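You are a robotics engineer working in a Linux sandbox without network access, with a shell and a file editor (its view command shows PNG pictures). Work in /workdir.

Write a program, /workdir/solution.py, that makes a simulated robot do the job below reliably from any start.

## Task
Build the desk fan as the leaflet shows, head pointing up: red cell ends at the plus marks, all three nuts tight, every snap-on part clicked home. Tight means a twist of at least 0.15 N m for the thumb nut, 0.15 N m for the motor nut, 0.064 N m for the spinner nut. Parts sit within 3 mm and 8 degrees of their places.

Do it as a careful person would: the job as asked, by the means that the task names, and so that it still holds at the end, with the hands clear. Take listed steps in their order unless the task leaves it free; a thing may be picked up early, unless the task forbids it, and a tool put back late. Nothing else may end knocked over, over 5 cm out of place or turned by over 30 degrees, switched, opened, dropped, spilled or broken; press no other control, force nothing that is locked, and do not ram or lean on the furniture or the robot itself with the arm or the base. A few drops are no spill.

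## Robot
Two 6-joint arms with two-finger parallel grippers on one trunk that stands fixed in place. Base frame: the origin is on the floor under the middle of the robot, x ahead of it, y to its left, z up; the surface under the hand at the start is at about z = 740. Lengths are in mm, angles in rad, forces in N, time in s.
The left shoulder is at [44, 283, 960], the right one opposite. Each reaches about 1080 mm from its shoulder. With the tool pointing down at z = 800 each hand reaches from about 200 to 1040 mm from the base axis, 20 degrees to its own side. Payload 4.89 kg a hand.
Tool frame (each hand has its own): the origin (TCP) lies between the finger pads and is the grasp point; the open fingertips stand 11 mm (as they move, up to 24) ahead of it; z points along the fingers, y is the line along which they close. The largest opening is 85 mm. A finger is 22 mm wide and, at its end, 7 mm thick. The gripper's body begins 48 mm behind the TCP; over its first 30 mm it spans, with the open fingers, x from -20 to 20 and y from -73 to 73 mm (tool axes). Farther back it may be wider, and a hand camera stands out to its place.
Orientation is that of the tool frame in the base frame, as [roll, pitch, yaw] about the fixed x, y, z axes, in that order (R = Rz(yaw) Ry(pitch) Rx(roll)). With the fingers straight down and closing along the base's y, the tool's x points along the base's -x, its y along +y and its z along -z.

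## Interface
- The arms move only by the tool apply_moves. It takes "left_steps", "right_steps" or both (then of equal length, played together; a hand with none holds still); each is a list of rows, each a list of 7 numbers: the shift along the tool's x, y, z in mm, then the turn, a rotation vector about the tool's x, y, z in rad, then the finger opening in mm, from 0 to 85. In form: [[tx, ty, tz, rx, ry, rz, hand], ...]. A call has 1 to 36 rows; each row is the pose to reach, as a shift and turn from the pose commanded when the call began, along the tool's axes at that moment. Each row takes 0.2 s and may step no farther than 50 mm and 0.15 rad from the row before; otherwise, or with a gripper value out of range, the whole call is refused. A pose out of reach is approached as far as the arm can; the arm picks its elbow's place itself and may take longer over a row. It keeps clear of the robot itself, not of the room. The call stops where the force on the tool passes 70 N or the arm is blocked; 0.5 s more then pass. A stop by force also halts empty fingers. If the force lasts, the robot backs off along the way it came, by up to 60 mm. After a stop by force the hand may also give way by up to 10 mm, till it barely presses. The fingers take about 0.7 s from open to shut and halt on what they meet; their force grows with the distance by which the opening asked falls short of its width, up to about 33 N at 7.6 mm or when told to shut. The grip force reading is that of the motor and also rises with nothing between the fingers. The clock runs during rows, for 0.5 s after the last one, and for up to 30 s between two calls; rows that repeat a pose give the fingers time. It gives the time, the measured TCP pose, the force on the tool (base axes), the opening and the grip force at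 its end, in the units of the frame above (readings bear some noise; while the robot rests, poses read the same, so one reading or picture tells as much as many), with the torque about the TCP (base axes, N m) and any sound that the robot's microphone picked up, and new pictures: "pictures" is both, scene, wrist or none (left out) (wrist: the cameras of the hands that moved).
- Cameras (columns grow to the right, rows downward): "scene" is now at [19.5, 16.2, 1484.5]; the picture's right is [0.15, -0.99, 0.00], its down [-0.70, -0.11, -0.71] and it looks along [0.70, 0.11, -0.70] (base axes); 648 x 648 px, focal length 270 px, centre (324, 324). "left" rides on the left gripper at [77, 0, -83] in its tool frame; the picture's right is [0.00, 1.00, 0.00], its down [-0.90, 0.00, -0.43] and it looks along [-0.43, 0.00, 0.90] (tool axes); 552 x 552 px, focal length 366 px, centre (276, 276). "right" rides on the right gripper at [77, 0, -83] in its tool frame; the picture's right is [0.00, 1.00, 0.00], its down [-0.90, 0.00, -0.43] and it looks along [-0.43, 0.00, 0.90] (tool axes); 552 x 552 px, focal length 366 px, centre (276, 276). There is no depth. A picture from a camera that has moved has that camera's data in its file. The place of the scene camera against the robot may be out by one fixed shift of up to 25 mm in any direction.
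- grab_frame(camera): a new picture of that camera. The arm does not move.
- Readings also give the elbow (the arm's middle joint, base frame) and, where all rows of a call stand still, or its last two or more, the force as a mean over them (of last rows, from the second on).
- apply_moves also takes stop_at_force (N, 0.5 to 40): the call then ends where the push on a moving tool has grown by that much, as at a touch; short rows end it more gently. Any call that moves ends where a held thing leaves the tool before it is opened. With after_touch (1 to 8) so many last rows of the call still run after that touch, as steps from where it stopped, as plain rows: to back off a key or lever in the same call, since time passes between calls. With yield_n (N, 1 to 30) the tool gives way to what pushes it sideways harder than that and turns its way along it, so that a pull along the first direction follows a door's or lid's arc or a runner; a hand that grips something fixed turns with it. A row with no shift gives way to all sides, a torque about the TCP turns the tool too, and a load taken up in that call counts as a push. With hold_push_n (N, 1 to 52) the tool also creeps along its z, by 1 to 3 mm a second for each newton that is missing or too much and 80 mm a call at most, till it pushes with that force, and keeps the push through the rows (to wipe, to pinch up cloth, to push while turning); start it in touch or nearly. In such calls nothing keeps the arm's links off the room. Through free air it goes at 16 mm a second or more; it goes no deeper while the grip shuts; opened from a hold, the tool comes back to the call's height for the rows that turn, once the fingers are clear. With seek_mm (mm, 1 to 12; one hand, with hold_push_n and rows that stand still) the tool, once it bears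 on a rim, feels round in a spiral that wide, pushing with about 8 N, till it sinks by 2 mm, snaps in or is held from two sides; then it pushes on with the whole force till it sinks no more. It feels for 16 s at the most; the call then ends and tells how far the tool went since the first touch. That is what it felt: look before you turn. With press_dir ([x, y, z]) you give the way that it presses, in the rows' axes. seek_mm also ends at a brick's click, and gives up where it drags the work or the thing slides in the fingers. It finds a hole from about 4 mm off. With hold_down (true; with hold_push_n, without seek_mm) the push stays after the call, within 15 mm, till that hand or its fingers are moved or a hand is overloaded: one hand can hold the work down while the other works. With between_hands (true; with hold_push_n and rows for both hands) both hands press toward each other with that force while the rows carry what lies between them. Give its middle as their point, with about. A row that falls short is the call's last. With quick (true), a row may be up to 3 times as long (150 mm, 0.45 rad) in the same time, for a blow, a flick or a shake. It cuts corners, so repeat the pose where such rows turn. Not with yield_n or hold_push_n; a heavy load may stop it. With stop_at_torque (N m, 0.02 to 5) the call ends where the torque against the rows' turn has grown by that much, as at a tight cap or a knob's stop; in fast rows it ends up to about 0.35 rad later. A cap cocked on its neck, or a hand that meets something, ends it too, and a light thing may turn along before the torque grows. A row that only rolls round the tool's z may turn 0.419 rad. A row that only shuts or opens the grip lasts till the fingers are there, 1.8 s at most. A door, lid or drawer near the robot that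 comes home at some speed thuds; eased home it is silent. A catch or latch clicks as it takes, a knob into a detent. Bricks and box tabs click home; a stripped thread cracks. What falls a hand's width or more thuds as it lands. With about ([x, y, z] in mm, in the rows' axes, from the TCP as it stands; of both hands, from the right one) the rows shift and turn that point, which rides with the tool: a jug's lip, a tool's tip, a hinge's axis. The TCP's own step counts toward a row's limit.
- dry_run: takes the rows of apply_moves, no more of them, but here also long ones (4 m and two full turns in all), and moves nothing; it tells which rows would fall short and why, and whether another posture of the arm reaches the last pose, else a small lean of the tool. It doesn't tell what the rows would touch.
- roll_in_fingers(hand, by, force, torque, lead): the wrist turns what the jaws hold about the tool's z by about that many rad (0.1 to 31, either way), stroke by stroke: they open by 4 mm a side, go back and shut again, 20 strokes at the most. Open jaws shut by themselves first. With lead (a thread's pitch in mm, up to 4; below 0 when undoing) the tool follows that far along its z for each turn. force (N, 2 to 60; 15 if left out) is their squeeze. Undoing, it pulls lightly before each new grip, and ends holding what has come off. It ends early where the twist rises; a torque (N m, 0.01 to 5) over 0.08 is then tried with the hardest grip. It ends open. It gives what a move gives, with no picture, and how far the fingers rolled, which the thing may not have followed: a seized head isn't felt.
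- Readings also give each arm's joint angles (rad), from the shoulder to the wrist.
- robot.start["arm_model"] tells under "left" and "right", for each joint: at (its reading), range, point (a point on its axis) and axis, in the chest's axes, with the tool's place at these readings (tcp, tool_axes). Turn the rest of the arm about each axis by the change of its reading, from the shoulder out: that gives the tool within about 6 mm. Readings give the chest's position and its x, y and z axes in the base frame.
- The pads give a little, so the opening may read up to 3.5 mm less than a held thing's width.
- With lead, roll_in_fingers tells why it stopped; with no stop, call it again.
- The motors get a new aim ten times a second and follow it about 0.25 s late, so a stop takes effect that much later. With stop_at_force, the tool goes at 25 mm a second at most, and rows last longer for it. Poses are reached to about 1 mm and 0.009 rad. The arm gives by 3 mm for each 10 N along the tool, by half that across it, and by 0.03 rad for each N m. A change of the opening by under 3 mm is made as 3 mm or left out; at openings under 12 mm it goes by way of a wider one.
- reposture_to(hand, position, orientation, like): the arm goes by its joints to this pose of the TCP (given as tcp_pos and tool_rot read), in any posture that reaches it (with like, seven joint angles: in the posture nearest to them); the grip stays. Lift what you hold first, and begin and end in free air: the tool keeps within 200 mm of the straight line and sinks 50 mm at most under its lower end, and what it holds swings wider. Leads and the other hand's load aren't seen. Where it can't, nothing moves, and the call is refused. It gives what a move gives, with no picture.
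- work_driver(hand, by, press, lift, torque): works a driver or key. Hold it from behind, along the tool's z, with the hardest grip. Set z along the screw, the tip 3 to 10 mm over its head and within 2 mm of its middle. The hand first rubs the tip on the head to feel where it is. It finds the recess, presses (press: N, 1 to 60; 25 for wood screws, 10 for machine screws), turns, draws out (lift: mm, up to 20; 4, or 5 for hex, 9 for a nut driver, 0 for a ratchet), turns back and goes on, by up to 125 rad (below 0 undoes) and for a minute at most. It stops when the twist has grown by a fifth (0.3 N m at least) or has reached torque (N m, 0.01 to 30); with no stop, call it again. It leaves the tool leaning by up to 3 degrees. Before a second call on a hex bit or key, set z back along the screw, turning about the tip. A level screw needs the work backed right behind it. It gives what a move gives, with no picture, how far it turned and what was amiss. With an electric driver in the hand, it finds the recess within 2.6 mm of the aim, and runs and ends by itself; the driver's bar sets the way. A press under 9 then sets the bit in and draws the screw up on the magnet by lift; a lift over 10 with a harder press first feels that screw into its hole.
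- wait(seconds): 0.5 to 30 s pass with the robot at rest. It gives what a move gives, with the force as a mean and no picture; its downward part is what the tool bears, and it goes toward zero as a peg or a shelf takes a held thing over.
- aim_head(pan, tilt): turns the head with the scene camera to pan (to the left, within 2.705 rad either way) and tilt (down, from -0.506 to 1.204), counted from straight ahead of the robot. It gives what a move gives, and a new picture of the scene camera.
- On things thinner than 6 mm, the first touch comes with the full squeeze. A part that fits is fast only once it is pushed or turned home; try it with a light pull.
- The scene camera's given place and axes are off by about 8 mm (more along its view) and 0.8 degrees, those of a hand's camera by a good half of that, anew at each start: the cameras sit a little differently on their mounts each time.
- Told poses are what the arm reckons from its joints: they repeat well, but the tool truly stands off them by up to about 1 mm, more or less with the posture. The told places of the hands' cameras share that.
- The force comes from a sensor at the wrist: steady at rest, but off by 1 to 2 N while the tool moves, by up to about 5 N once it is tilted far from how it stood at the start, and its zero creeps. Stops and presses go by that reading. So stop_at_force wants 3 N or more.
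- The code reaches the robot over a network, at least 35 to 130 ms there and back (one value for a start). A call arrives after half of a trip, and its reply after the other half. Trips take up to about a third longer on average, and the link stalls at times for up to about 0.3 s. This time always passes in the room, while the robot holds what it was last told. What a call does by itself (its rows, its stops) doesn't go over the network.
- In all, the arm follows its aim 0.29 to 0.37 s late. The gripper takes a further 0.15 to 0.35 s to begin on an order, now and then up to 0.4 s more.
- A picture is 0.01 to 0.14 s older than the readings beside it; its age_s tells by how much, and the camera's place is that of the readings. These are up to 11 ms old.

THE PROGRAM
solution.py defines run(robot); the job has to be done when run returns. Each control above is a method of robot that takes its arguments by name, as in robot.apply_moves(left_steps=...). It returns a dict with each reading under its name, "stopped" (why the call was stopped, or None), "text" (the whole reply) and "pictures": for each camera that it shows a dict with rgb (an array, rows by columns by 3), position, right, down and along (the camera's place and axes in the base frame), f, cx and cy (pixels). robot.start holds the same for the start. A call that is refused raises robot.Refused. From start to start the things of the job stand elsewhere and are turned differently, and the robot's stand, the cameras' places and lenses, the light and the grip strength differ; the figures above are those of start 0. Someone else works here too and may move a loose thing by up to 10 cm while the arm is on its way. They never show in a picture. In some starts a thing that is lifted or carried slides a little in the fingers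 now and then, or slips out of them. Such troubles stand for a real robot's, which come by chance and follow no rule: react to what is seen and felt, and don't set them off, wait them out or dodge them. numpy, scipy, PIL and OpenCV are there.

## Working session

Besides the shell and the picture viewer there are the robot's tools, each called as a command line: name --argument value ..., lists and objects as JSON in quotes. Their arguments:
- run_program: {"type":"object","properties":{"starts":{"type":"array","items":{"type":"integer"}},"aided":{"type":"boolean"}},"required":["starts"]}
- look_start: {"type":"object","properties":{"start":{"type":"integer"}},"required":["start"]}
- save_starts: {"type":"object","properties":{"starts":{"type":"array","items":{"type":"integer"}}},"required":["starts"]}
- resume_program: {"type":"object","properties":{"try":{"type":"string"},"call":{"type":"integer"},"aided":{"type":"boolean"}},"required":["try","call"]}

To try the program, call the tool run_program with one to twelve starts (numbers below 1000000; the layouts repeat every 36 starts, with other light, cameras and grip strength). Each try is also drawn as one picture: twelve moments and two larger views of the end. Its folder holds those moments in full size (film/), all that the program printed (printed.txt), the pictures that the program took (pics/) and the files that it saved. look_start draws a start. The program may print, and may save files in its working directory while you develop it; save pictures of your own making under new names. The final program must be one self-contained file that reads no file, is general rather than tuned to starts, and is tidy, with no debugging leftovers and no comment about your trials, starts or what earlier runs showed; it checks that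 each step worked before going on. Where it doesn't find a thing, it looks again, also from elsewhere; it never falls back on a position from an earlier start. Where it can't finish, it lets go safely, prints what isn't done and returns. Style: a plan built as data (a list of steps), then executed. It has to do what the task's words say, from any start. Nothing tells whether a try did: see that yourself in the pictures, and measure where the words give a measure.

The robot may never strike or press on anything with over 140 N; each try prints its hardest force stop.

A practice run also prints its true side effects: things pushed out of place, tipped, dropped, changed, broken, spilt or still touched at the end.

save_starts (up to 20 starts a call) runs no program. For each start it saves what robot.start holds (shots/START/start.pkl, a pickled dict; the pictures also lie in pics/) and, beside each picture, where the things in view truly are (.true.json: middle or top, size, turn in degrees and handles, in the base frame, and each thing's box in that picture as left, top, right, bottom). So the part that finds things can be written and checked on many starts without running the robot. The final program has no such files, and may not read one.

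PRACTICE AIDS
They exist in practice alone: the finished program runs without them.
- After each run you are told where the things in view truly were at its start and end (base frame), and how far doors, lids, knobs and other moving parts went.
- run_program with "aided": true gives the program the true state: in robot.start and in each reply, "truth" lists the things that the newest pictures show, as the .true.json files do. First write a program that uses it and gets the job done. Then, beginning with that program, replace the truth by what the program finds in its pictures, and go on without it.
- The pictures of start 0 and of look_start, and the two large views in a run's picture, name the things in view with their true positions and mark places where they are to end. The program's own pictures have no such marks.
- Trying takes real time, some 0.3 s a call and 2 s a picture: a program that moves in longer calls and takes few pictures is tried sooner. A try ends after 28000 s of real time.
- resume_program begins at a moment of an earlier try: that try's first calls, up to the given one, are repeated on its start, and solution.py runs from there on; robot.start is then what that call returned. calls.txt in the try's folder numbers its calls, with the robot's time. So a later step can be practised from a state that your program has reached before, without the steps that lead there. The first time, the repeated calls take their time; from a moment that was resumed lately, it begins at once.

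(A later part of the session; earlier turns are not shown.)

```bash
cd /workdir && wc -l src/*.py && for f in src/*.py; do grep -v '# DEV$' $f | awk -v f=$f 'length>120 {print f": "$0}'; done
```

```text
   292 src/a_geom.py
   230 src/b_shapes.py
   294 src/c_fit.py
   232 src/d_arm.py
   180 src/e_kinds.py
   205 src/f_find.py
   157 src/f_hunt.py
   283 src/g_room.py
   642 src/h_job.py
    74 src/i_plan.py
  2589 total
src/e_kinds.py:             (Grip(18.2, 7.2, FLATS, (-21, 21)), Grip(18.2, 4, FLATS, fitting=False), Grip(64.6, 6, CROSS, fitting=False)),
src/f_find.py:     views, found = chart.views, [Thing(LEAFLET, pose) for pose in islice(chart.proposals(LEAFLET, []), LEAFLET in wanted)]
src/f_find.py:                 for pose in [*islice(free, lacking and lacking + (1 if least == 50 else 2)), *doubtful * (attempt == 1)]:
src/f_hunt.py:             seen, blurred = self.in_sight(k, spots), cv2.GaussianBlur(shares[k], (0, 0), self.in_pixels(view, spread / 4))
src/f_hunt.py:         fit = refine(shape, guess @ frame(-shape.middle), views, [3, 3, 3, 0.15, 0.15, 0.15], blockers, (3, 2, 1.5, 1.5))
src/f_hunt.py:             guesses, scores, slack = guesses[scores.argmax(1) + 40 * np.arange(len(scores))], scores.max(1), 0.77 * slack
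src/g_room.py:         """The easiest way to a spare place from which the thing can be brought to one of the places, with both costs."""
src/g_room.py:                 then = Bench(self.arms, [moved] + [t for t in self.things if t is not thing]).choose([moved], places, leans)
src/h_job.py:         near = [t for t in self.bench.loose() if math.dist(t.centre[:2], place) < t.kind.radius + thing.kind.radius + 45]
src/h_job.py:         fit = refine(thing.kind.shape, levelled(thing.pose), views, leeway, self.bench.around(thing), (2, 1.5, 1.5), place)
src/h_job.py:             if any(self.move_nearer(thing, places, seat.leans, choice) for thing in ([choice.thing] if choice else things)):
src/h_job.py:         sits = (merit > 0.3 and math.hypot(*off[:2, 3]) < 2.2 + thing.fast and off[2, 3] < slack + 2.2 and tilt_of(off) < 0.1
```

```bash
cd /workdir && cat dev/build.sh && dev/build.sh final && python3 dev/unused.py; ls runs | tail -20
```

```text
#!/bin/bash
# build.sh: dev build (with hooks); build.sh final: the clean file
cd /workdir; cat src/[a-z]_*.py dev/hooks.py > dev/fan.py
if [ "$1" = final ]; then cat src/[a-z]_*.py | grep -v '# DEV$' > solution.py; else cp dev/fan.py solution.py; fi
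unused def run
unused local snap goal
unused local screw stroke
unused local press_both thing
unused name stroke 2362
2554 lines
017_start48
017_start49
017_start50
017_start51
017_start52
017_start53
017_start54
017_start55
018_start40
018_start41
018_start42
018_start43
018_start44
018_start45
018_start46
018_start47
018_start84
018_start85
018_start86
018_start91
```

```bash
cd /workdir && cat src/h_job.py | head -330
```

```text
# --------------------------------------------------------------------------- looking

TABLE_CORNERS = (390, -640), (1220, 820)
SURVEYS = ((0.0, 0.0, 0.5), (0.7, 0.5, 0.35), (-0.7, -0.4, 0.25))   # the tool's yaw, its shift, the merit that will do
ROLLS = (-1.4, 0.0, 1.4)


class Eyes:
    """Carries the hands' cameras about and keeps the bench true to what they see."""

    def __init__(self, bench):
        self.bench, self.fan_views = bench, {}      # views of the fan as it now is, by arm

    def park(self, arm):
        if arm.out:
            arm.run_through(self.bench.route(arm, arm.home))

    def go(self, arm, goal):
        self.park(self.bench.other(arm))
        arm.run_through(self.bench.route(arm, goal))

    def views_from(self, arm, poses):
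        arm.asked, views = 85.0, []
        self.park(self.bench.other(arm))
        for pose in poses:
            self.go(arm, self.bench.clear_over(arm, pose))
            views.append(arm.view())
        return views

    def look_down(self, arm, place, height, rolls=ROLLS, back=0):
        """Views of a place from above, with the wrist rolled differently and the camera drawn back by so much."""
        middle = arm.facing((*place[:2], height))
        rolls = sorted(rolls, reverse=bool(arm.posture(arm.pose).roll < 0))
        return self.views_from(arm, [middle @ turned(z=roll) @ frame((back, 0, 0)) for roll in rolls])

    def close_views(self, arm, thing, rolls):
        """Views of a thing from close by; from outside if it lies in the shadow of the fan's head."""
        height, outward = max(thing.top + 65, TABLE_Z + 105), (thing.centre - self.bench.fitted(BASE).position)[:2]
        if 68 < np.linalg.norm(outward) < 112 and thing.top < self.bench.top(self.bench.fan()) - 50:
            roll = arm.posture(upright(*thing.centre, math.atan2(*-outward[::-1])) @ DOWN).roll
            return self.look_down(arm, thing.centre, height, 0.55 * np.array(rolls) - np.clip(roll, -1.9, 1.9), 45)
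        return self.look_down(arm, thing.centre, height, rolls)

    def nearer_arm(self, place):
        """The arm to look at a place with, rather one that is out already."""
        return min(self.bench.arms, key=lambda arm: math.dist(arm.shoulder[:2], place[:2]) - 150 * arm.out)

    def refit(self, thing, views, span=3.0, height=0.5, tilt=0.003, turn=0.0):
        """Fits the thing within the span of where it is thought to be; gives the fit and its merit."""
        kind, blockers, shifts = thing.kind, self.bench.around(thing), ladder(span, 0.8)
        turns = about_z(ladder(max(3 / kind.radius, turn), 1 / kind.radius) if kind.period else [0])
        poses = pose_grid(thing.pose, shifts, shifts, ladder(height, 1.0) if height > 1 else [0], turns)
        fit = search(kind.shape, poses, views, kind.leeway(5, height, tilt), blockers, 2, thing.pose)
        return fit, merit_of(kind, fit, views, blockers)

    def take_stock(self, views, things, corners):
        """Checks that these things are where they were, and looks for all that are missing between the corners."""
        for thing in (thing for thing in things if thing.kind is not LEAFLET):
            near = nearest_views(views, thing.pose, thing.kind)
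            leeway = (2.0, 0.03) if thing.askew else (1.0, 0.003)
            fit, thing.merit = self.refit(thing, near, 3, *leeway) if near else (None, 0)
            note('stock', thing, fit, thing.merit)  # DEV
            if thing.merit > 0.3:
                thing.pose = fit.pose
            elif near and fit.count > 40:
                self.bench.things.remove(thing)
        chart = Chart(views, *corners)
        if self.bench.missing():
            self.bench.things += find_things(chart, self.bench.missing(), self.bench.standing())
            note('missing', [k.name for k in self.bench.missing()])  # DEV
        for base in self.bench.loose(BASE):
            base.pose, base.fitted = levelled(base.pose), True
        return chart

    def survey(self, wanted):
        """Looks over the whole table, again from elsewhere while things of the wanted kinds are missing."""
        for yaw, shift, bar in SURVEYS:
            views, known = [], list(self.bench.things)
            for arm, ys in zip(self.bench.arms, ((130, 390, 650), (-110, -370))):
                stations = [(x, y) for k, y in enumerate(ys) for x in (520, 690, 860)[::(-1) ** k]]
                views += self.views_from(arm, [upright(x - 60 * abs(shift), y + 200 * shift, 990, yaw) @ DOWN
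                                               for x, y in stations])
            keep_views('survey', views)  # DEV
            self.bench.map_table(self.take_stock(views, self.bench.loose(), TABLE_CORNERS))
            for thing in self.bench.loose():
                if known and thing not in known and thing.kind.grips and self.bench.fan():
                    with reporting():
                        self.look_at(self.nearer_arm(thing.position), thing)
            for kind in self.bench.missing():
                if kind in wanted and kind.grips and self.bench.fan():
                    self.track_down(kind, upright(), views, math.inf, bar) or self.search_fan(kind, bar - 0.1)
            if not set(wanted) & set(self.bench.missing()):
                return

    def look_at(self, arm, thing):
        """Finds the thing and its neighbours anew from close by; gives the views."""
        place, views = thing.centre[:2], self.close_views(arm, thing, (-1.2, 1.2))
        keep_views('at_' + thing.kind.name, views)  # DEV
        near = [t for t in self.bench.loose() if math.dist(t.centre[:2], place) < t.kind.radius + thing.kind.radius + 45]
        self.take_stock(views, near, (place - 150, place + 150))
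        if thing in self.bench.things and thing.merit < 0.45 and not thing.askew:
            self.bench.things.remove(thing)
        if thing not in self.bench.things:
            if thing.kind in self.bench.missing():
                self.make_out(thing, views)
                if thing.merit > 0.36:
                    self.bench.things.append(thing)
            if thing not in self.bench.things or thing.askew:
                raise Trouble(f"the {thing.kind.name} is no longer as it was")
        if thing.kind.period == TURN and not thing.askew:
            thing.pose = best_turn(thing.kind, Fit(thing.pose, 0, 0, None), views, self.bench.around(thing)).pose
        return views

    def fit_fan(self, views, span, but=None):
        """Fits the fan as a whole, shifted within the span and, if that looks clearly better, turned."""
        fan, pose, blockers = self.bench.whole_fan(but)
        leeway, shifts, yaws = [1, 1, 0.3, 0, 0, 0.01], ladder(span, 1.0), ladder(math.pi / 2, 0.012)
        moved = search(fan, pose_grid(pose, shifts, shifts), views, leeway, blockers, 2, pose)
        scores = edge_scores(fan.telling, pose_grid(moved.pose, turns=about_z(yaws)), views, blockers)
        spun = search(fan, pose_grid(moved.pose @ turned(z=yaws[scores.argmax()]), ladder(2, 1), ladder(2, 1)), views,
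                      leeway, blockers, 1)
        shares = [fit.share + share_at(fan.telling, fit.pose, views, blockers) for fit in (moved, spun)]
        note('fan', self.bench.fitted(BASE), moved, 'spun', spun, np.round(shares, 2))  # DEV
        return spun if shares[1] > shares[0] + 0.08 else moved

    def look_at_fan(self, arm, but=None):
        """Finds the fan anew, as this arm sees it, going by all its parts but one; gives the views."""
        for height, span in ((70, 4), (150, 110), (70, 4)):
            if arm not in self.fan_views:
                self.fan_views.clear()
                views = self.look_down(arm, self.bench.fitted(BASE).position, self.bench.top(self.bench.fan()) + height)
                keep_views('fan', views)  # DEV
                fit = self.fit_fan(views, span, but)
                if fit.share > 0.35:
                    self.bench.shift_fan(fit.pose)
                    self.fan_views = {arm: views} if span < 10 else {}
        if arm not in self.fan_views:
            raise Trouble("the fan is not to be seen")
        return self.fan_views[arm]

    def glance_at_fan(self, view):
        """Follows the fan by what one view shows of it past the load."""
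        fan, pose, blockers = self.bench.whole_fan()
        fit = refine(fan, pose, [view], [0.4, 0.4, 0.2, 0, 0, 0.004], blockers)
        note('seat', self.bench.fitted(BASE), fit)  # DEV
        if fit.count > 60:
            if fit.share < 0.5:
                fit = max(fit, self.fit_fan([view], 4), key=lambda f: f.share - 0.1 * (f is not fit))
            if fit.share < 0.25:
                raise Trouble("the fan is no longer where it was")
            if fit.share > 0.45:
                self.bench.shift_fan(fit.pose)

    def steady(self, thing, views, place):
        """Fits a part of the fan closely, given that it is level and near this place."""
        leeway = [0.7, 0.7, 0.4, 0, 0, 0.015 * bool(thing.kind.period)]
        fit = refine(thing.kind.shape, levelled(thing.pose), views, leeway, self.bench.around(thing), (2, 1.5, 1.5), place)
        note('steady', thing.kind.name, delta(place, fit))  # DEV
        thing.pose = levelled(fit.pose)

    def true_up(self, arm):
        """Finds how the camera sits on the hand, by looking at one large thing from several sides."""
        things = [thing for thing in self.bench.things if thing.kind in (BASE, MOTOR_GUARD, DOMED_GUARD)]
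        thing = min(things, key=lambda t: math.dist(t.position[:2], arm.shoulder[:2]) - 150 * (t.kind is BASE))
        middle = arm.facing(thing.position + 125 * UP)
        views = self.views_from(arm, [middle @ frame(shift) @ turned(z=roll) for shift, roll in (
            ((0, 0, 0), -1.4), ((0, 60, 0), 0), ((40, 0, -65), 0), ((0, -60, 0), 0), ((0, 0, 0), 1.4))])
        keep_views('true_up', views)  # DEV
        poses = [self.refit(thing, [view], 7, 3, 0.01)[0].pose for view in views]
        correction, fit = camera_from_turns(views, thing.kind.shape, poses)
        note('camera', arm.name, thing, fit, correction[:3, 3], 1e3 * rotvec(correction), 'was', arm.correction[:3, 3], 1e3 * rotvec(arm.correction))  # DEV
        if fit.share < 0.6:
            self.look_at_fan(arm) if thing.fitted else self.look_at(arm, thing)
            raise Trouble(f"the views of the {thing.kind.name} do not agree")
        arm.correction, thing.pose = correction, levelled(fit.pose)

    def make_out(self, thing, views):
        """Finds which way up the thing lies, near its pose, in these close views."""
        hunt = Hunt(thing.kind, views, [t for t in self.bench.standing() if t is not thing], self.bench.places)
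        thing.merit, thing.pose = hunt.finds(thing.pose, 16 + 0.3 * thing.kind.radius)[0]
        thing.askew = not thing.stands
        note('made out', thing, thing.merit, thing.askew, truly_seated(thing, thing.pose))  # DEV
        if thing.stands:
            thing.pose = settle(thing.kind, thing.pose, views, self.bench.around(thing), 3)[0].pose

    def look_closely(self, thing):
        views = self.close_views(self.nearer_arm(thing.centre), thing, ROLLS)
        keep_views('close_' + thing.kind.name, views)  # DEV
        self.make_out(thing, views)

    def track_down(self, kind, pose, views, span, bar):
        """Looks closely at the likeliest places of a missing thing; tells whether one of them was good enough."""
        finds, sightings = Hunt(kind, views, self.bench.standing(), self.bench.places).finds(pose, span), []
        note('finds', *(f'{m:.2f}' + P(p) for m, p in finds[:4]))  # DEV
        for merit, found in finds:
            guess = Thing(kind, found, askew=True)
            if (merit > max(0.17, 0.7 * finds[0][0]) and len(sightings) < 3
                    and all(math.dist(guess.centre, seen.centre) > 16 + 0.3 * kind.radius for seen in sightings)):
                self.bench.things.append(guess)
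                try:
                    self.look_closely(guess)
                finally:
                    self.bench.things.remove(guess)
                sightings.append(guess)
        good = sorted((seen for seen in sightings if seen.merit > bar), key=lambda seen: seen.merit)
        self.bench.things += good[-1:]
        return bool(good)

    def search_fan(self, kind, bar):
        """Looks into the fan and under its head from all sides; tells whether the missing thing was found."""
        base = self.bench.fitted(BASE)
        arm = self.nearer_arm(base.position)
        views = self.look_at_fan(arm) + self.look_down(arm, base.position, TABLE_Z + 150, (-2.4, -0.8, 0.8, 2.4), 100)
        keep_views('round_' + kind.name, views)  # DEV
        self.fan_views.clear()
        return self.track_down(kind, base.pose, views, 115, bar)

    def look_again(self, thing):
        """Looks around the place where a thing fell, then round the fan, then all over the table."""
        kind, place = thing.kind, thing.centre[:2]
        height = max(TABLE_Z + 210, self.bench.top(self.bench.fan()) + 90)
        views = self.look_down(self.nearer_arm(place), place, height)
        keep_views('lost_' + thing.kind.name, views)  # DEV
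        self.take_stock(views, [t for t in self.bench.loose() if math.dist(t.centre[:2], place) < 200],
                        (place - 220, place + 220))
        self.bench.things.remove(thing)
        if not (self.track_down(kind, thing.pose, views, 220, 0.38) or self.search_fan(kind, 0.34)):
            self.survey([kind])

    def look_at_grip(self, arm):
        """Finds how the fingers have closed on the thing, and notes how it looks between them."""
        view, kind = arm.view().from_tool(), arm.load.kind
        keep_views('grip_' + kind.name, [view], arm)  # DEV
        blockers = [(shape, inv(arm.pose) @ pose) for shape, pose in self.bench.around(arm.load)]
        leeway = [0.6, 0.3, 0.4, 0.005, 0.005, 0.02 * bool(kind.period)]
        fit, arm.trace = refine(kind.shape, arm.grip, [view], leeway, blockers, (3, 2, 1.5, 1.5)), kind.shape
        note('grip', kind.name, delta(arm.grip, fit), truly(arm, fit.pose))  # DEV
        if fit.share > 0.4 and fit.count > 0.7 * len(visible_edges(view, kind.shape, fit.pose, ())[0]):
            arm.grip, arm.trace = fit.pose, traced(kind.shape, fit.pose, view, blockers)

    def look_at_load(self, arm, least=0.0):
        """Finds how the load sits in the fingers by now, if it has shifted by the least or more; gives the view."""
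        view, kind = arm.view(), arm.load.kind
        keep_views('load_' + kind.name, [view], arm)  # DEV
        fit, slid = held_fits(kind, arm.trace, arm.grip, view.from_tool(), -arm.pose[2, :3], arm.play)
        note('load', kind.name, delta(arm.grip, fit), '| wide', delta(arm.grip, slid), truly(arm, arm.grip))  # DEV
        fit = slid if slid.share > fit.share + 0.08 else fit
        if fit.share > 0.5 and gap(fit.pose, arm.grip)[0] >= least:
            arm.grip = fit.pose
            if fit is slid:
                print(f"The {kind.name} has shifted in the fingers.")
        view.riders[1] = kind.shape, arm.grip
        return view


def held_fits(kind, shape, grip, view, down, play):
    """Fits a load as it was held, and as it may have slid down, turned or tipped between the fingers."""
    leeway, pads = [0.3, 0.4, 1.0, 0.003, 0.005, 0.01 * bool(kind.period)], frame((0, 0, tip_of(view.opening) - 4))
    turns = [a * down for a in ladder(0.2 * bool(kind.period), 0.8 / kind.radius)]
    turns += [(0, a, 0) for a in ladder(0.09, 0.015) if kind.radius > 30]
    twisted, slides = np.array([pads @ turned(*turn) @ inv(pads) @ grip for turn in turns]), []
    for far, starts in product(np.arange(0, max(play - 6, 1), 6), (grip[None], twisted)):
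        poses = np.vstack([frame((far + by) * down + (0, aside, 0)) @ starts
                           for by, aside in product(np.arange(0, 6.1, 0.6), (0, -0.8, 0.8))])
        slides.append(search(shape, poses, [view], leeway, tries=4, expected=frame(far * down) @ grip))
    return (refine(shape, grip, [view], leeway, reaches=(3, 2, 1.5, 1.5)),
            max(slides, key=lambda fit: fit.share - np.dot(gap(fit.pose, grip), (0.008, 0.6))))


# --------------------------------------------------------------------------- handling

WIND = 2.65     # how far the wrist rolls to either side when it turns a nut


@dataclass(eq=False)
class Seat:
    """Where a part belongs on another."""
    kind: Kind
    parent: Kind
    pose: np.ndarray        # in the parent's frame
    entry: float            # the height over it at which the part begins to engage
    slack: float = 0.0      # the height over it at which the part may rest till it is pushed or turned home
    twist: float = 0.0      # that makes a nut tight

    @property
    def leans(self):
        return (0,) if self.twist else LEANS

    def places(self, bench):
        yaws = np.arange(0, TURN - 0.1, self.kind.period) if self.kind.period else ANY_YAW
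        return [levelled(bench.fitted(self.parent).pose) @ self.pose @ turned(z=yaw) for yaw in yaws]


class Job:
    """The skills that the steps of the plan call for."""

    def __init__(self, robot):
        self.link = Link(robot)
        self.arms = [Arm(self.link, name) for name in HANDS]
        self.bench = Bench(self.arms)
        self.eyes = Eyes(self.bench)
        self.seated = {}        # the thing on each seat
        self.silence = {}       # for each kind, the clicks heard before the first such part came to the fan

    def find_parts(self):
        for arm in self.arms:
            arm.correction = camera_from_pads(arm.view())[0]
        self.eyes.survey([kind for kind in KINDS if kind is not LEAFLET])
        if not self.bench.fan():
            raise Trouble("the base is not to be seen")

    def true_up(self, hand):
        self.eyes.true_up(self.arms[HANDS.index(hand)])

    def grasp(self, choice):
        arm, thing, name = choice.arm, choice.thing, choice.thing.kind.name
        goal = thing.pose @ choice.hold
        cost, arm.asked = self.bench.taking(arm, goal, choice.width, thing)
        if cost == math.inf:
            raise Trouble(f"there is no room to take the {name} that way")
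        near = shifted(goal, (12 + 40 * abs(goal[2, 1])) * unit(UP - goal[2, 1] * goal[:3, 1]))
        self.eyes.go(arm, self.bench.clear_over(arm, near, self.bench.top(self.bench.loose() + [thing]) + 10))
        if arm.descend(near) or arm.follow(arm.path(arm.pose, goal, 2.0), stop_at_force=4.0):
            raise Trouble(f"the fingers met something on their way to the {name}")
        arm.move(goal)
        off = (inv(arm.pose) @ goal)[:3, 3] * [1, 0, 1]
        width = arm.fingers(0)
        note('gripped', width, 'off', off, 'open', cost, forces(arm))  # DEV
```

```bash
cd /workdir && cat src/h_job.py | tail -n +331; cat src/i_plan.py
```

```text
        if not -3.5 < width - choice.width < 1.5:
            raise Trouble(f"the fingers did not close on the {name}")
        arm.load, arm.width, arm.grip = thing, width, shifted(inv(choice.hold), off)

    def take(self, choice):
        note('take', choice.arm.name, choice.thing, f'cost {choice.cost:.1f} taking {choice.taking:.1f} lean {math.degrees(tilt_of(choice.hold @ DOWN)):.0f} w {choice.width}')  # DEV
        self.eyes.look_at(choice.arm, choice.thing)
        self.grasp(choice)
        self.eyes.look_at_grip(choice.arm)
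        choice.arm.rise(40)

    def carry(self, arm, place, above):
        """Brings the load over the place, with room to slide in the fingers, and carefully down to this height."""
        others = self.bench.loose() + (self.bench.fan() if place[2, 3] > TABLE_Z + 3 else [])
        over, floor = raised(place, above), self.bench.top(others) + max(10, arm.play)
        self.eyes.go(arm, self.bench.clear_over(arm, over @ inv(arm.grip), floor))
        self.eyes.look_at_load(arm, 4)
        if arm.descend(over @ inv(arm.grip)):
            raise Trouble(f"the {arm.load.kind.name} met something on its way down")

    def let_go(self, arm):
        thing, arm.load = arm.load, None
        thing.pose = arm.pose @ arm.grip
        arm.fingers(self.bench.leaving(arm, arm.pose, arm.width, thing)[1])
        arm.rise(35)

    def set_down(self, arm, place):
        self.carry(arm, place, 14)
        self.eyes.look_at_load(arm)
        arm.descend(raised(place, -4) @ inv(arm.grip), 1.5, 4.0)
        thing = arm.load
        self.let_go(arm)
        note('set down', thing)  # DEV
        if not thing.askew:
            thing.pose = upright(*thing.position[:2], TABLE_Z, yaw_of(thing.pose))

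    def move_nearer(self, thing, places, leans, choice):
        """Sets the thing down where it can be taken more easily than by that choice; tells whether it did."""
        first, then = self.bench.detour(thing, places, leans)
        if not first or (choice and max(first.taking, then.taking) > choice.taking - 2):
            return False
        self.take(first)
        self.set_down(first.arm, first.place)
        return True

    def make_way(self, *seats):
        """Rehearses these seats, and fetches the parts that the growing fan would put out of easy reach."""
        twins = {copy.copy(thing): thing for thing in self.bench.things}
        later, awkward = Bench(self.arms, twins), []
        for seat in seats:
            if not later.loose(seat.kind):
                break
            places = seat.places(later)
            choice = later.choose(later.loose(seat.kind), places, seat.leans)
            twin = choice.thing if choice else later.loose(seat.kind)[0]
            if not choice or choice.taking > 6:
                awkward.append((twins[twin], places, seat.leans, choice))
            twin.pose, twin.fitted = places[0], True
        for case in awkward:
            self.move_nearer(*case)

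    def fetch(self, seat):
        """Takes a part for the seat; gives the arm that holds it and its place in the parent's frame."""
        if not self.bench.loose(seat.kind):
            self.eyes.survey([seat.kind])
        things, places = [thing for thing in self.bench.loose(seat.kind) if not thing.askew], seat.places(self.bench)
        if not things:
            raise Trouble(f"no {seat.kind.name} is seen standing ready")
        things = [thing for thing in things if self.bench.on_fan(thing)] or things
        choice = self.bench.choose(things, places, seat.leans)
        if not choice or choice.taking > 6:
            if any(self.move_nearer(thing, places, seat.leans, choice) for thing in ([choice.thing] if choice else things)):
                choice = self.bench.choose(things, places, seat.leans)
        if not choice:
            things[0].askew = True
            raise Trouble(f"no hand can take the {seat.kind.name}")
        parent = self.bench.fitted(seat.parent)
        local = inv(parent.pose) @ choice.place
        self.eyes.steady(parent, self.eyes.look_at_fan(choice.arm), parent.pose)
        self.take(choice)
        return choice.arm, local

    def bring(self, seat):
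        """Brings a part onto its seat and keeps hold of it; gives the arm and the tool's pose with the part home."""
        arm, local = self.fetch(seat)
        parent = self.bench.fitted(seat.parent)
        self.eyes.fan_views.clear()
        self.silence.setdefault(seat.kind, self.link.clicks)
        for _ in range(2):
            self.carry(arm, parent.pose @ local, seat.entry + 9)
            self.eyes.glance_at_fan(self.eyes.look_at_load(arm))
            goal = parent.pose @ local @ inv(arm.grip)
            arm.move(raised(goal, seat.entry + 4))
            arm.descend(raised(goal, -2), 1.0, 3.5)
            note('touch', (arm.pose - goal)[:3, 3], forces(arm))  # DEV
            for radius in (0, 0.8, 1.5, 2.3):
                if arm.pose[2, 3] - goal[2, 3] > seat.slack + 1.5:
                    arm.wiggle(5, radius) if radius else arm.press(5)
                    note('wiggle', radius, (arm.pose - goal)[:3, 3], forces(arm))  # DEV
            if arm.pose[2, 3] - goal[2, 3] < seat.slack + 1.8:
                return arm, goal
            print(f"The {seat.kind.name} does not go in yet.")
            arm.rise(seat.entry + 10)
        raise Trouble(f"the {seat.kind.name} does not go in")

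    def clicks(self, kind):
        return self.link.clicks - self.silence[kind]

    def occupy(self, seat, thing):
        thing.fitted, self.seated[seat] = True, thing

    def check(self, seat):
        """Sees that the part sits on its seat; if it does not and is still free, it counts as loose again."""
        arm = next(iter(self.eyes.fan_views), None) or max(self.arms, key=lambda arm: arm.out)
        thing = self.seated[seat]
        views = self.eyes.look_at_fan(arm, thing)
        place = min(seat.places(self.bench), key=lambda place: gap(place, thing.pose)[1])
        slack, fits = 0 if thing.fast else seat.slack, []
        for pose in (thing.pose, raised(place, slack / 2)):
            thing.pose = pose
            fits.append(self.eyes.refit(thing, views, 2.5, 3.0, 0.05, 0.1))
        fit, merit = max(fits, key=lambda pair: pair[1])
        off = inv(place) @ fit.pose
        note('check', thing.kind.name, off, fit.share, fit.count, merit, truly_seated(thing, fit.pose))  # DEV
        sits = (merit > 0.3 and math.hypot(*off[:2, 3]) < 2.2 + thing.fast and off[2, 3] < slack + 2.2 and tilt_of(off) < 0.1
                and (abs(yaw_of(off)) < 0.1 or not seat.kind.period))
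        if sits:
            thing.pose = fit.pose
            self.eyes.steady(thing, views, raised(place, np.clip(off[2, 3], 0, slack)))
        elif thing.fast:
            print(f"The {seat.kind.name} is fast, but does not look as it should.")
        else:
            del self.seated[seat]
            thing.pose, thing.fitted, thing.lost, thing.askew = fit.pose, False, merit <= 0.3, tilt_of(off) > 0.1
            raise Trouble(f"the {seat.kind.name} does not sit on its seat")

    def lay(self, seat):
        if seat not in self.seated:
            arm = self.bring(seat)[0]
            self.occupy(seat, arm.load)
            self.let_go(arm)
        self.check(seat)

    def snap(self, seat):
        if seat not in self.seated:
            arm, goal = self.bring(seat)
            for force in (12, 20, 27, 34):
                if not self.clicks(seat.kind):
                    arm.press(force)
                    note('press', force, (arm.pose - goal)[:3, 3], forces(arm))  # DEV
            if self.clicks(seat.kind):
                self.occupy(seat, arm.load)
                arm.load.fast = True
            arm.press(1.5)
            if seat not in self.seated:
                raise Trouble(f"the {seat.kind.name} does not click home")
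            self.let_go(arm)
        self.check(seat)

    def regrip(self, arm, lowest, roll):
        """Opens the fingers, rolls the wrist back and takes hold again; gives the twist that the free hand reads."""
        pose, nut, arm.load = arm.pose, arm.load, None
        arm.fingers(arm.width + 9)
        arm.move(raised(pose, max(0, lowest - pose[2, 3])))
        arm.roll(arm.posture(arm.pose).roll - roll, 0.41)
        readings = [arm.stand() or arm.twist for _ in range(3 if roll < WIND else 0)]
        arm.fingers(0)
        arm.load = nut
        return np.mean(readings) if readings else 0.0

    def take_again(self, seat):
        """Takes hold of a nut that is on its thread; gives the arm and the tool's pose with the nut home."""
        nut = self.seated[seat]
        self.check(seat)
        choice = self.bench.choose([nut], [nut.pose], seat.leans)
        if not choice:
            raise Trouble(f"no hand can take the {seat.kind.name}")
        self.grasp(choice)
        self.eyes.fan_views.clear()
        return choice.arm, raised(choice.arm.pose, seat.places(self.bench)[0][2, 3] - nut.pose[2, 3])

    def screw(self, seat):
        if seat not in self.seated or not self.seated[seat].fast:
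            arm, goal = self.take_again(seat) if seat in self.seated else self.bring(seat)
            self.occupy(seat, arm.load)
            for stroke in range(14):
                arm.press(5, 4)
                stopped = arm.roll(arm.posture(arm.pose).roll + WIND, 0.15, hold_push_n=5, stop_at_torque=0.09)
                note('stroke', stroke, round(arm.posture(arm.pose).roll, 2), (arm.pose - goal)[:3, 3], forces(arm))  # DEV
                zero = self.regrip(arm, goal[2, 3], 1.5 if stopped else WIND)
                if stopped and self.tighten(arm, 1.5 * seat.twist + 0.03, zero):
                    break
            else:
                raise Trouble(f"the {seat.kind.name} does not get tight")
            arm.load.fast = True
            self.let_go(arm)
        self.check(seat)

    def tighten(self, arm, aim, zero):
        """Turns on in small steps, pushing the fan onto the table; tells whether the nut took the twist aimed at."""
        arm.press(16)
        twists = [0.0]
        while twists[-1] < aim and len(twists) < (30 if max(twists) > 0.07 else 12):
            step = np.clip(0.5 * (aim - twists[-1]), 0.03, 0.1)
            arm.send([[0, 0, 0, 0, 0, step]] * 4, hold_push_n=16)
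            twists.append(arm.twist - zero)
        note('twists', np.round(twists, 2).tolist(), 'zero', zero, forces(arm))  # DEV
        arm.press(2, 4)
        return twists[-1] >= aim or np.mean(twists[-8:]) > 0.75 * aim

    def press_home(self, *seats):
        """Pushes two parts on opposite sides of the fan home with both hands, so that it does not tip."""
        if self.clicks(seats[0].kind) < 2:
            for seat in seats:
                self.lay(seat)
            self.press_both(seats)
        if self.clicks(seats[0].kind) < 2:
            raise Trouble(f"a {seats[0].kind.name} does not click home")
        for seat in seats:
            self.seated[seat].fast = True
            self.check(seat)

    def mend(self, *seats):
        """Pushes these parts home again if they were heard to pop off."""
        if self.link.pops:
            self.silence[seats[0].kind], self.link.pops = self.link.clicks - max(2 - self.link.pops, 0), 0
        self.press_home(*seats)

    def press_both(self, seats):
        pair = self.bench.presses([self.seated[seat] for seat in seats])
        self.eyes.fan_views.clear()
        for arm in self.arms:
            self.eyes.park(arm)
        for aside in (110, 0):
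            for arm, thing, pose in pair:
                note('presser', arm.name, pose, arms_apart(*(a.balls(p) for a, _, p in pair)))  # DEV
                arm.asked = 0.0
                arm.run_through(self.bench.route(arm, shifted(pose, (0, arm.side * aside, 20))))
        for arm, thing, pose in pair:
            arm.descend(raised(pose, -5), 1.0, 3.5)
            note('touch', (arm.pose - pose)[:3, 3], forces(arm))  # DEV
        reached = []
        for force in (7, 14, 20, 26, 32):
            if self.clicks(seats[0].kind) < 2:
                reached.append(force)
                for arm, thing, pose in pair:
                    arm.press(force)
                    note('press', force, arm.name, (arm.pose - pose)[:3, 3], forces(arm))  # DEV
        for force in [*reached[-2::-1], 1.5]:
            for arm in self.arms:
                arm.press(force, 4)
        for arm in self.arms:
            arm.rise(25)
        for arm in self.arms:
            arm.run_through(self.bench.route(arm, shifted(arm.pose, (0, arm.side * 110, 0))))

    def put_away(self, arm):
        """Sets the load down on a spare place or, failing that, on whatever lies under it."""
        thing = arm.load
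        rest = thing.kind.shape.resting(thing.pose) if thing.askew else np.eye(4)
        places = sorted((place @ rest for place in self.bench.spare_places(thing, [arm])),
                        key=lambda place: self.bench.leaving(arm, place @ inv(arm.grip), arm.width, thing)[0])
        for place in places[::5]:
            with reporting():
                if arm.load:
                    self.set_down(arm, place)
        if arm.load:
            arm.descend(frame((*arm.pose[:2, 3], TABLE_Z), arm.pose[:3, :3]))
            self.let_go(arm)
            thing.lost = True

    def free_hands(self):
        """What the hands hold is set down, and they rise clear."""
        self.eyes.fan_views.clear()
        for arm in self.arms:
            if arm.load and not arm.load.fitted:
                self.put_away(arm)
            elif arm.load:
                self.let_go(arm)
            elif arm.out:
                if arm.asked == 0 and arm.opening > 2:
                    arm.fingers(arm.opening + 8)
                arm.rise(35)

    def stand_up(self, thing):
        """Sets a thing that lies askew upright on the table, or a stage nearer to that."""
        choice = self.bench.righting(thing) or thing.kind.radius < 40 and self.bench.plucking(thing)
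        if not choice:
            thing.lost = True
            raise Trouble(f"no hand can pick up the {thing.kind.name}")
        if math.dist(thing.centre[:2], self.bench.fitted(BASE).position[:2]) < 170 + thing.kind.radius:
            self.eyes.look_at_fan(choice.arm)
            self.eyes.fan_views.clear()
        try:
            self.take(choice)
        except Trouble:
            thing.lost = choice.arm.load is not thing
            raise
        self.set_down(choice.arm, choice.place)
        self.eyes.look_closely(thing)
        thing.lost = thing.merit < 0.38

    def recover(self):
        """Frees the hands, finds what fell and stands it up again."""
        for _ in range(9):
            with reporting():
                self.free_hands()
                astray = sorted((t for t in self.bench.things if t.lost or t.askew), key=lambda t: (not t.lost, -t.top))
                if not astray:
                    return
                (self.eyes.look_again if astray[0].lost else self.stand_up)(astray[0])
        self.free_hands()


# --------------------------------------------------------------------------- the plan

@dataclass(eq=False)
class Step:
    name: str
    skill: object
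    arguments: tuple = ()


def fitting(name, skill, *seat, **more):
    return Step(name, skill, (Seat(*seat, **more),))


CAP_SEATS = tuple(Seat(CAP, YOKE, upright(side * 86, 0, 74), 9, 1.5) for side in SIDES)
PIN_SEATS = tuple(Seat(PIN, DOMED_GUARD, upright(0, side * 83.15, -3.6), 11.5, 5) for side in SIDES)

FOOT = [
    fitting("ballast", Job.lay, BALLAST, BASE, upright(0, 42, 6), 8),
    fitting("first cell", Job.lay, CELL, BASE, upright(37, 0, 6, math.pi / 2), 7, 2.5),
    fitting("second cell", Job.lay, CELL, BASE, upright(-37, 0, 6, math.pi / 2), 7, 2.5),
    fitting("speed board", Job.snap, BOARD, BASE, upright(0, -43, 12.2), 5, 1),
    fitting("deck", Job.snap, DECK, BASE, upright(0, 0, 25.6), 17.5, 2.8),
    fitting("speed knob", Job.snap, KNOB, BOARD, upright(0, 0, 21.8), 9, 1.3),
]
HEAD = [
    fitting("yoke", Job.lay, YOKE, DECK, upright(0, 0, 16.2), 23),
    fitting("thumb nut", Job.screw, THUMB_NUT, DECK, upright(0, 0, 23.6), 16, 8.5, twist=0.15),
    fitting("motor guard", Job.lay, MOTOR_GUARD, YOKE, upright(0, 0, 33.5), 11),
    Step("first pivot cap", Job.lay, CAP_SEATS[:1]),
    Step("second pivot cap", Job.lay, CAP_SEATS[1:]),
    Step("pivot caps pushed home", Job.press_home, CAP_SEATS),
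    fitting("motor", Job.lay, MOTOR, MOTOR_GUARD, upright(0, 0, 3.5), 21),
    fitting("motor nut", Job.screw, MOTOR_NUT, MOTOR_GUARD, upright(0, 0, 18.5), 8, 4.5, twist=0.15),
    fitting("rotor", Job.lay, ROTOR, MOTOR_GUARD, upright(0, 0, 37.7), 34),
    fitting("spinner nut", Job.screw, SPINNER_NUT, MOTOR_GUARD, upright(0, 0, 60.1), 11.2, 6.7, twist=0.064),
    fitting("domed guard", Job.lay, DOMED_GUARD, MOTOR_GUARD, upright(0, 0, 54.5), 4),
    Step("first push pin", Job.lay, PIN_SEATS[:1]),
    Step("second push pin", Job.lay, PIN_SEATS[1:]),
    Step("push pins pushed home", Job.press_home, PIN_SEATS),
    fitting("hub plug", Job.snap, PLUG, DOMED_GUARD, upright(0, 0, 29), 8.3, 4),
]
PLAN = [
    Step("parts found", Job.find_parts),
    *(Step(f"{hand} camera trued up", Job.true_up, (hand,)) for hand in HANDS[::-1]),
    *FOOT,
    Step("far parts fetched", Job.make_way, tuple(dict.fromkeys(seat for step in HEAD for seat in step.arguments))),
    *HEAD,
    Step("pivot caps still home", Job.mend, CAP_SEATS),
]
TRIES = 7


def run(robot):
    cv2.setNumThreads(1)
    robot = Logged(robot)  # DEV
    job, left, failures = Job(robot), list(PLAN), Counter()
    left = restore(job) or left  # DEV
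    while left and failures[left[0]] < TRIES:
        step = left[0]
        checkpoint(job, step)  # DEV
        try:
            step.skill(job, *step.arguments)
            left.pop(0)
        except Exception as trouble:
            print(f"{step.name}: {trouble}.")
            failures[step] += 1
            with reporting():
                job.recover()
    for arm in job.arms:
        with reporting():
            job.eyes.park(arm)
    print("Not done: " + ", ".join(step.name for step in left) + "." if left else "The fan is built.")
```

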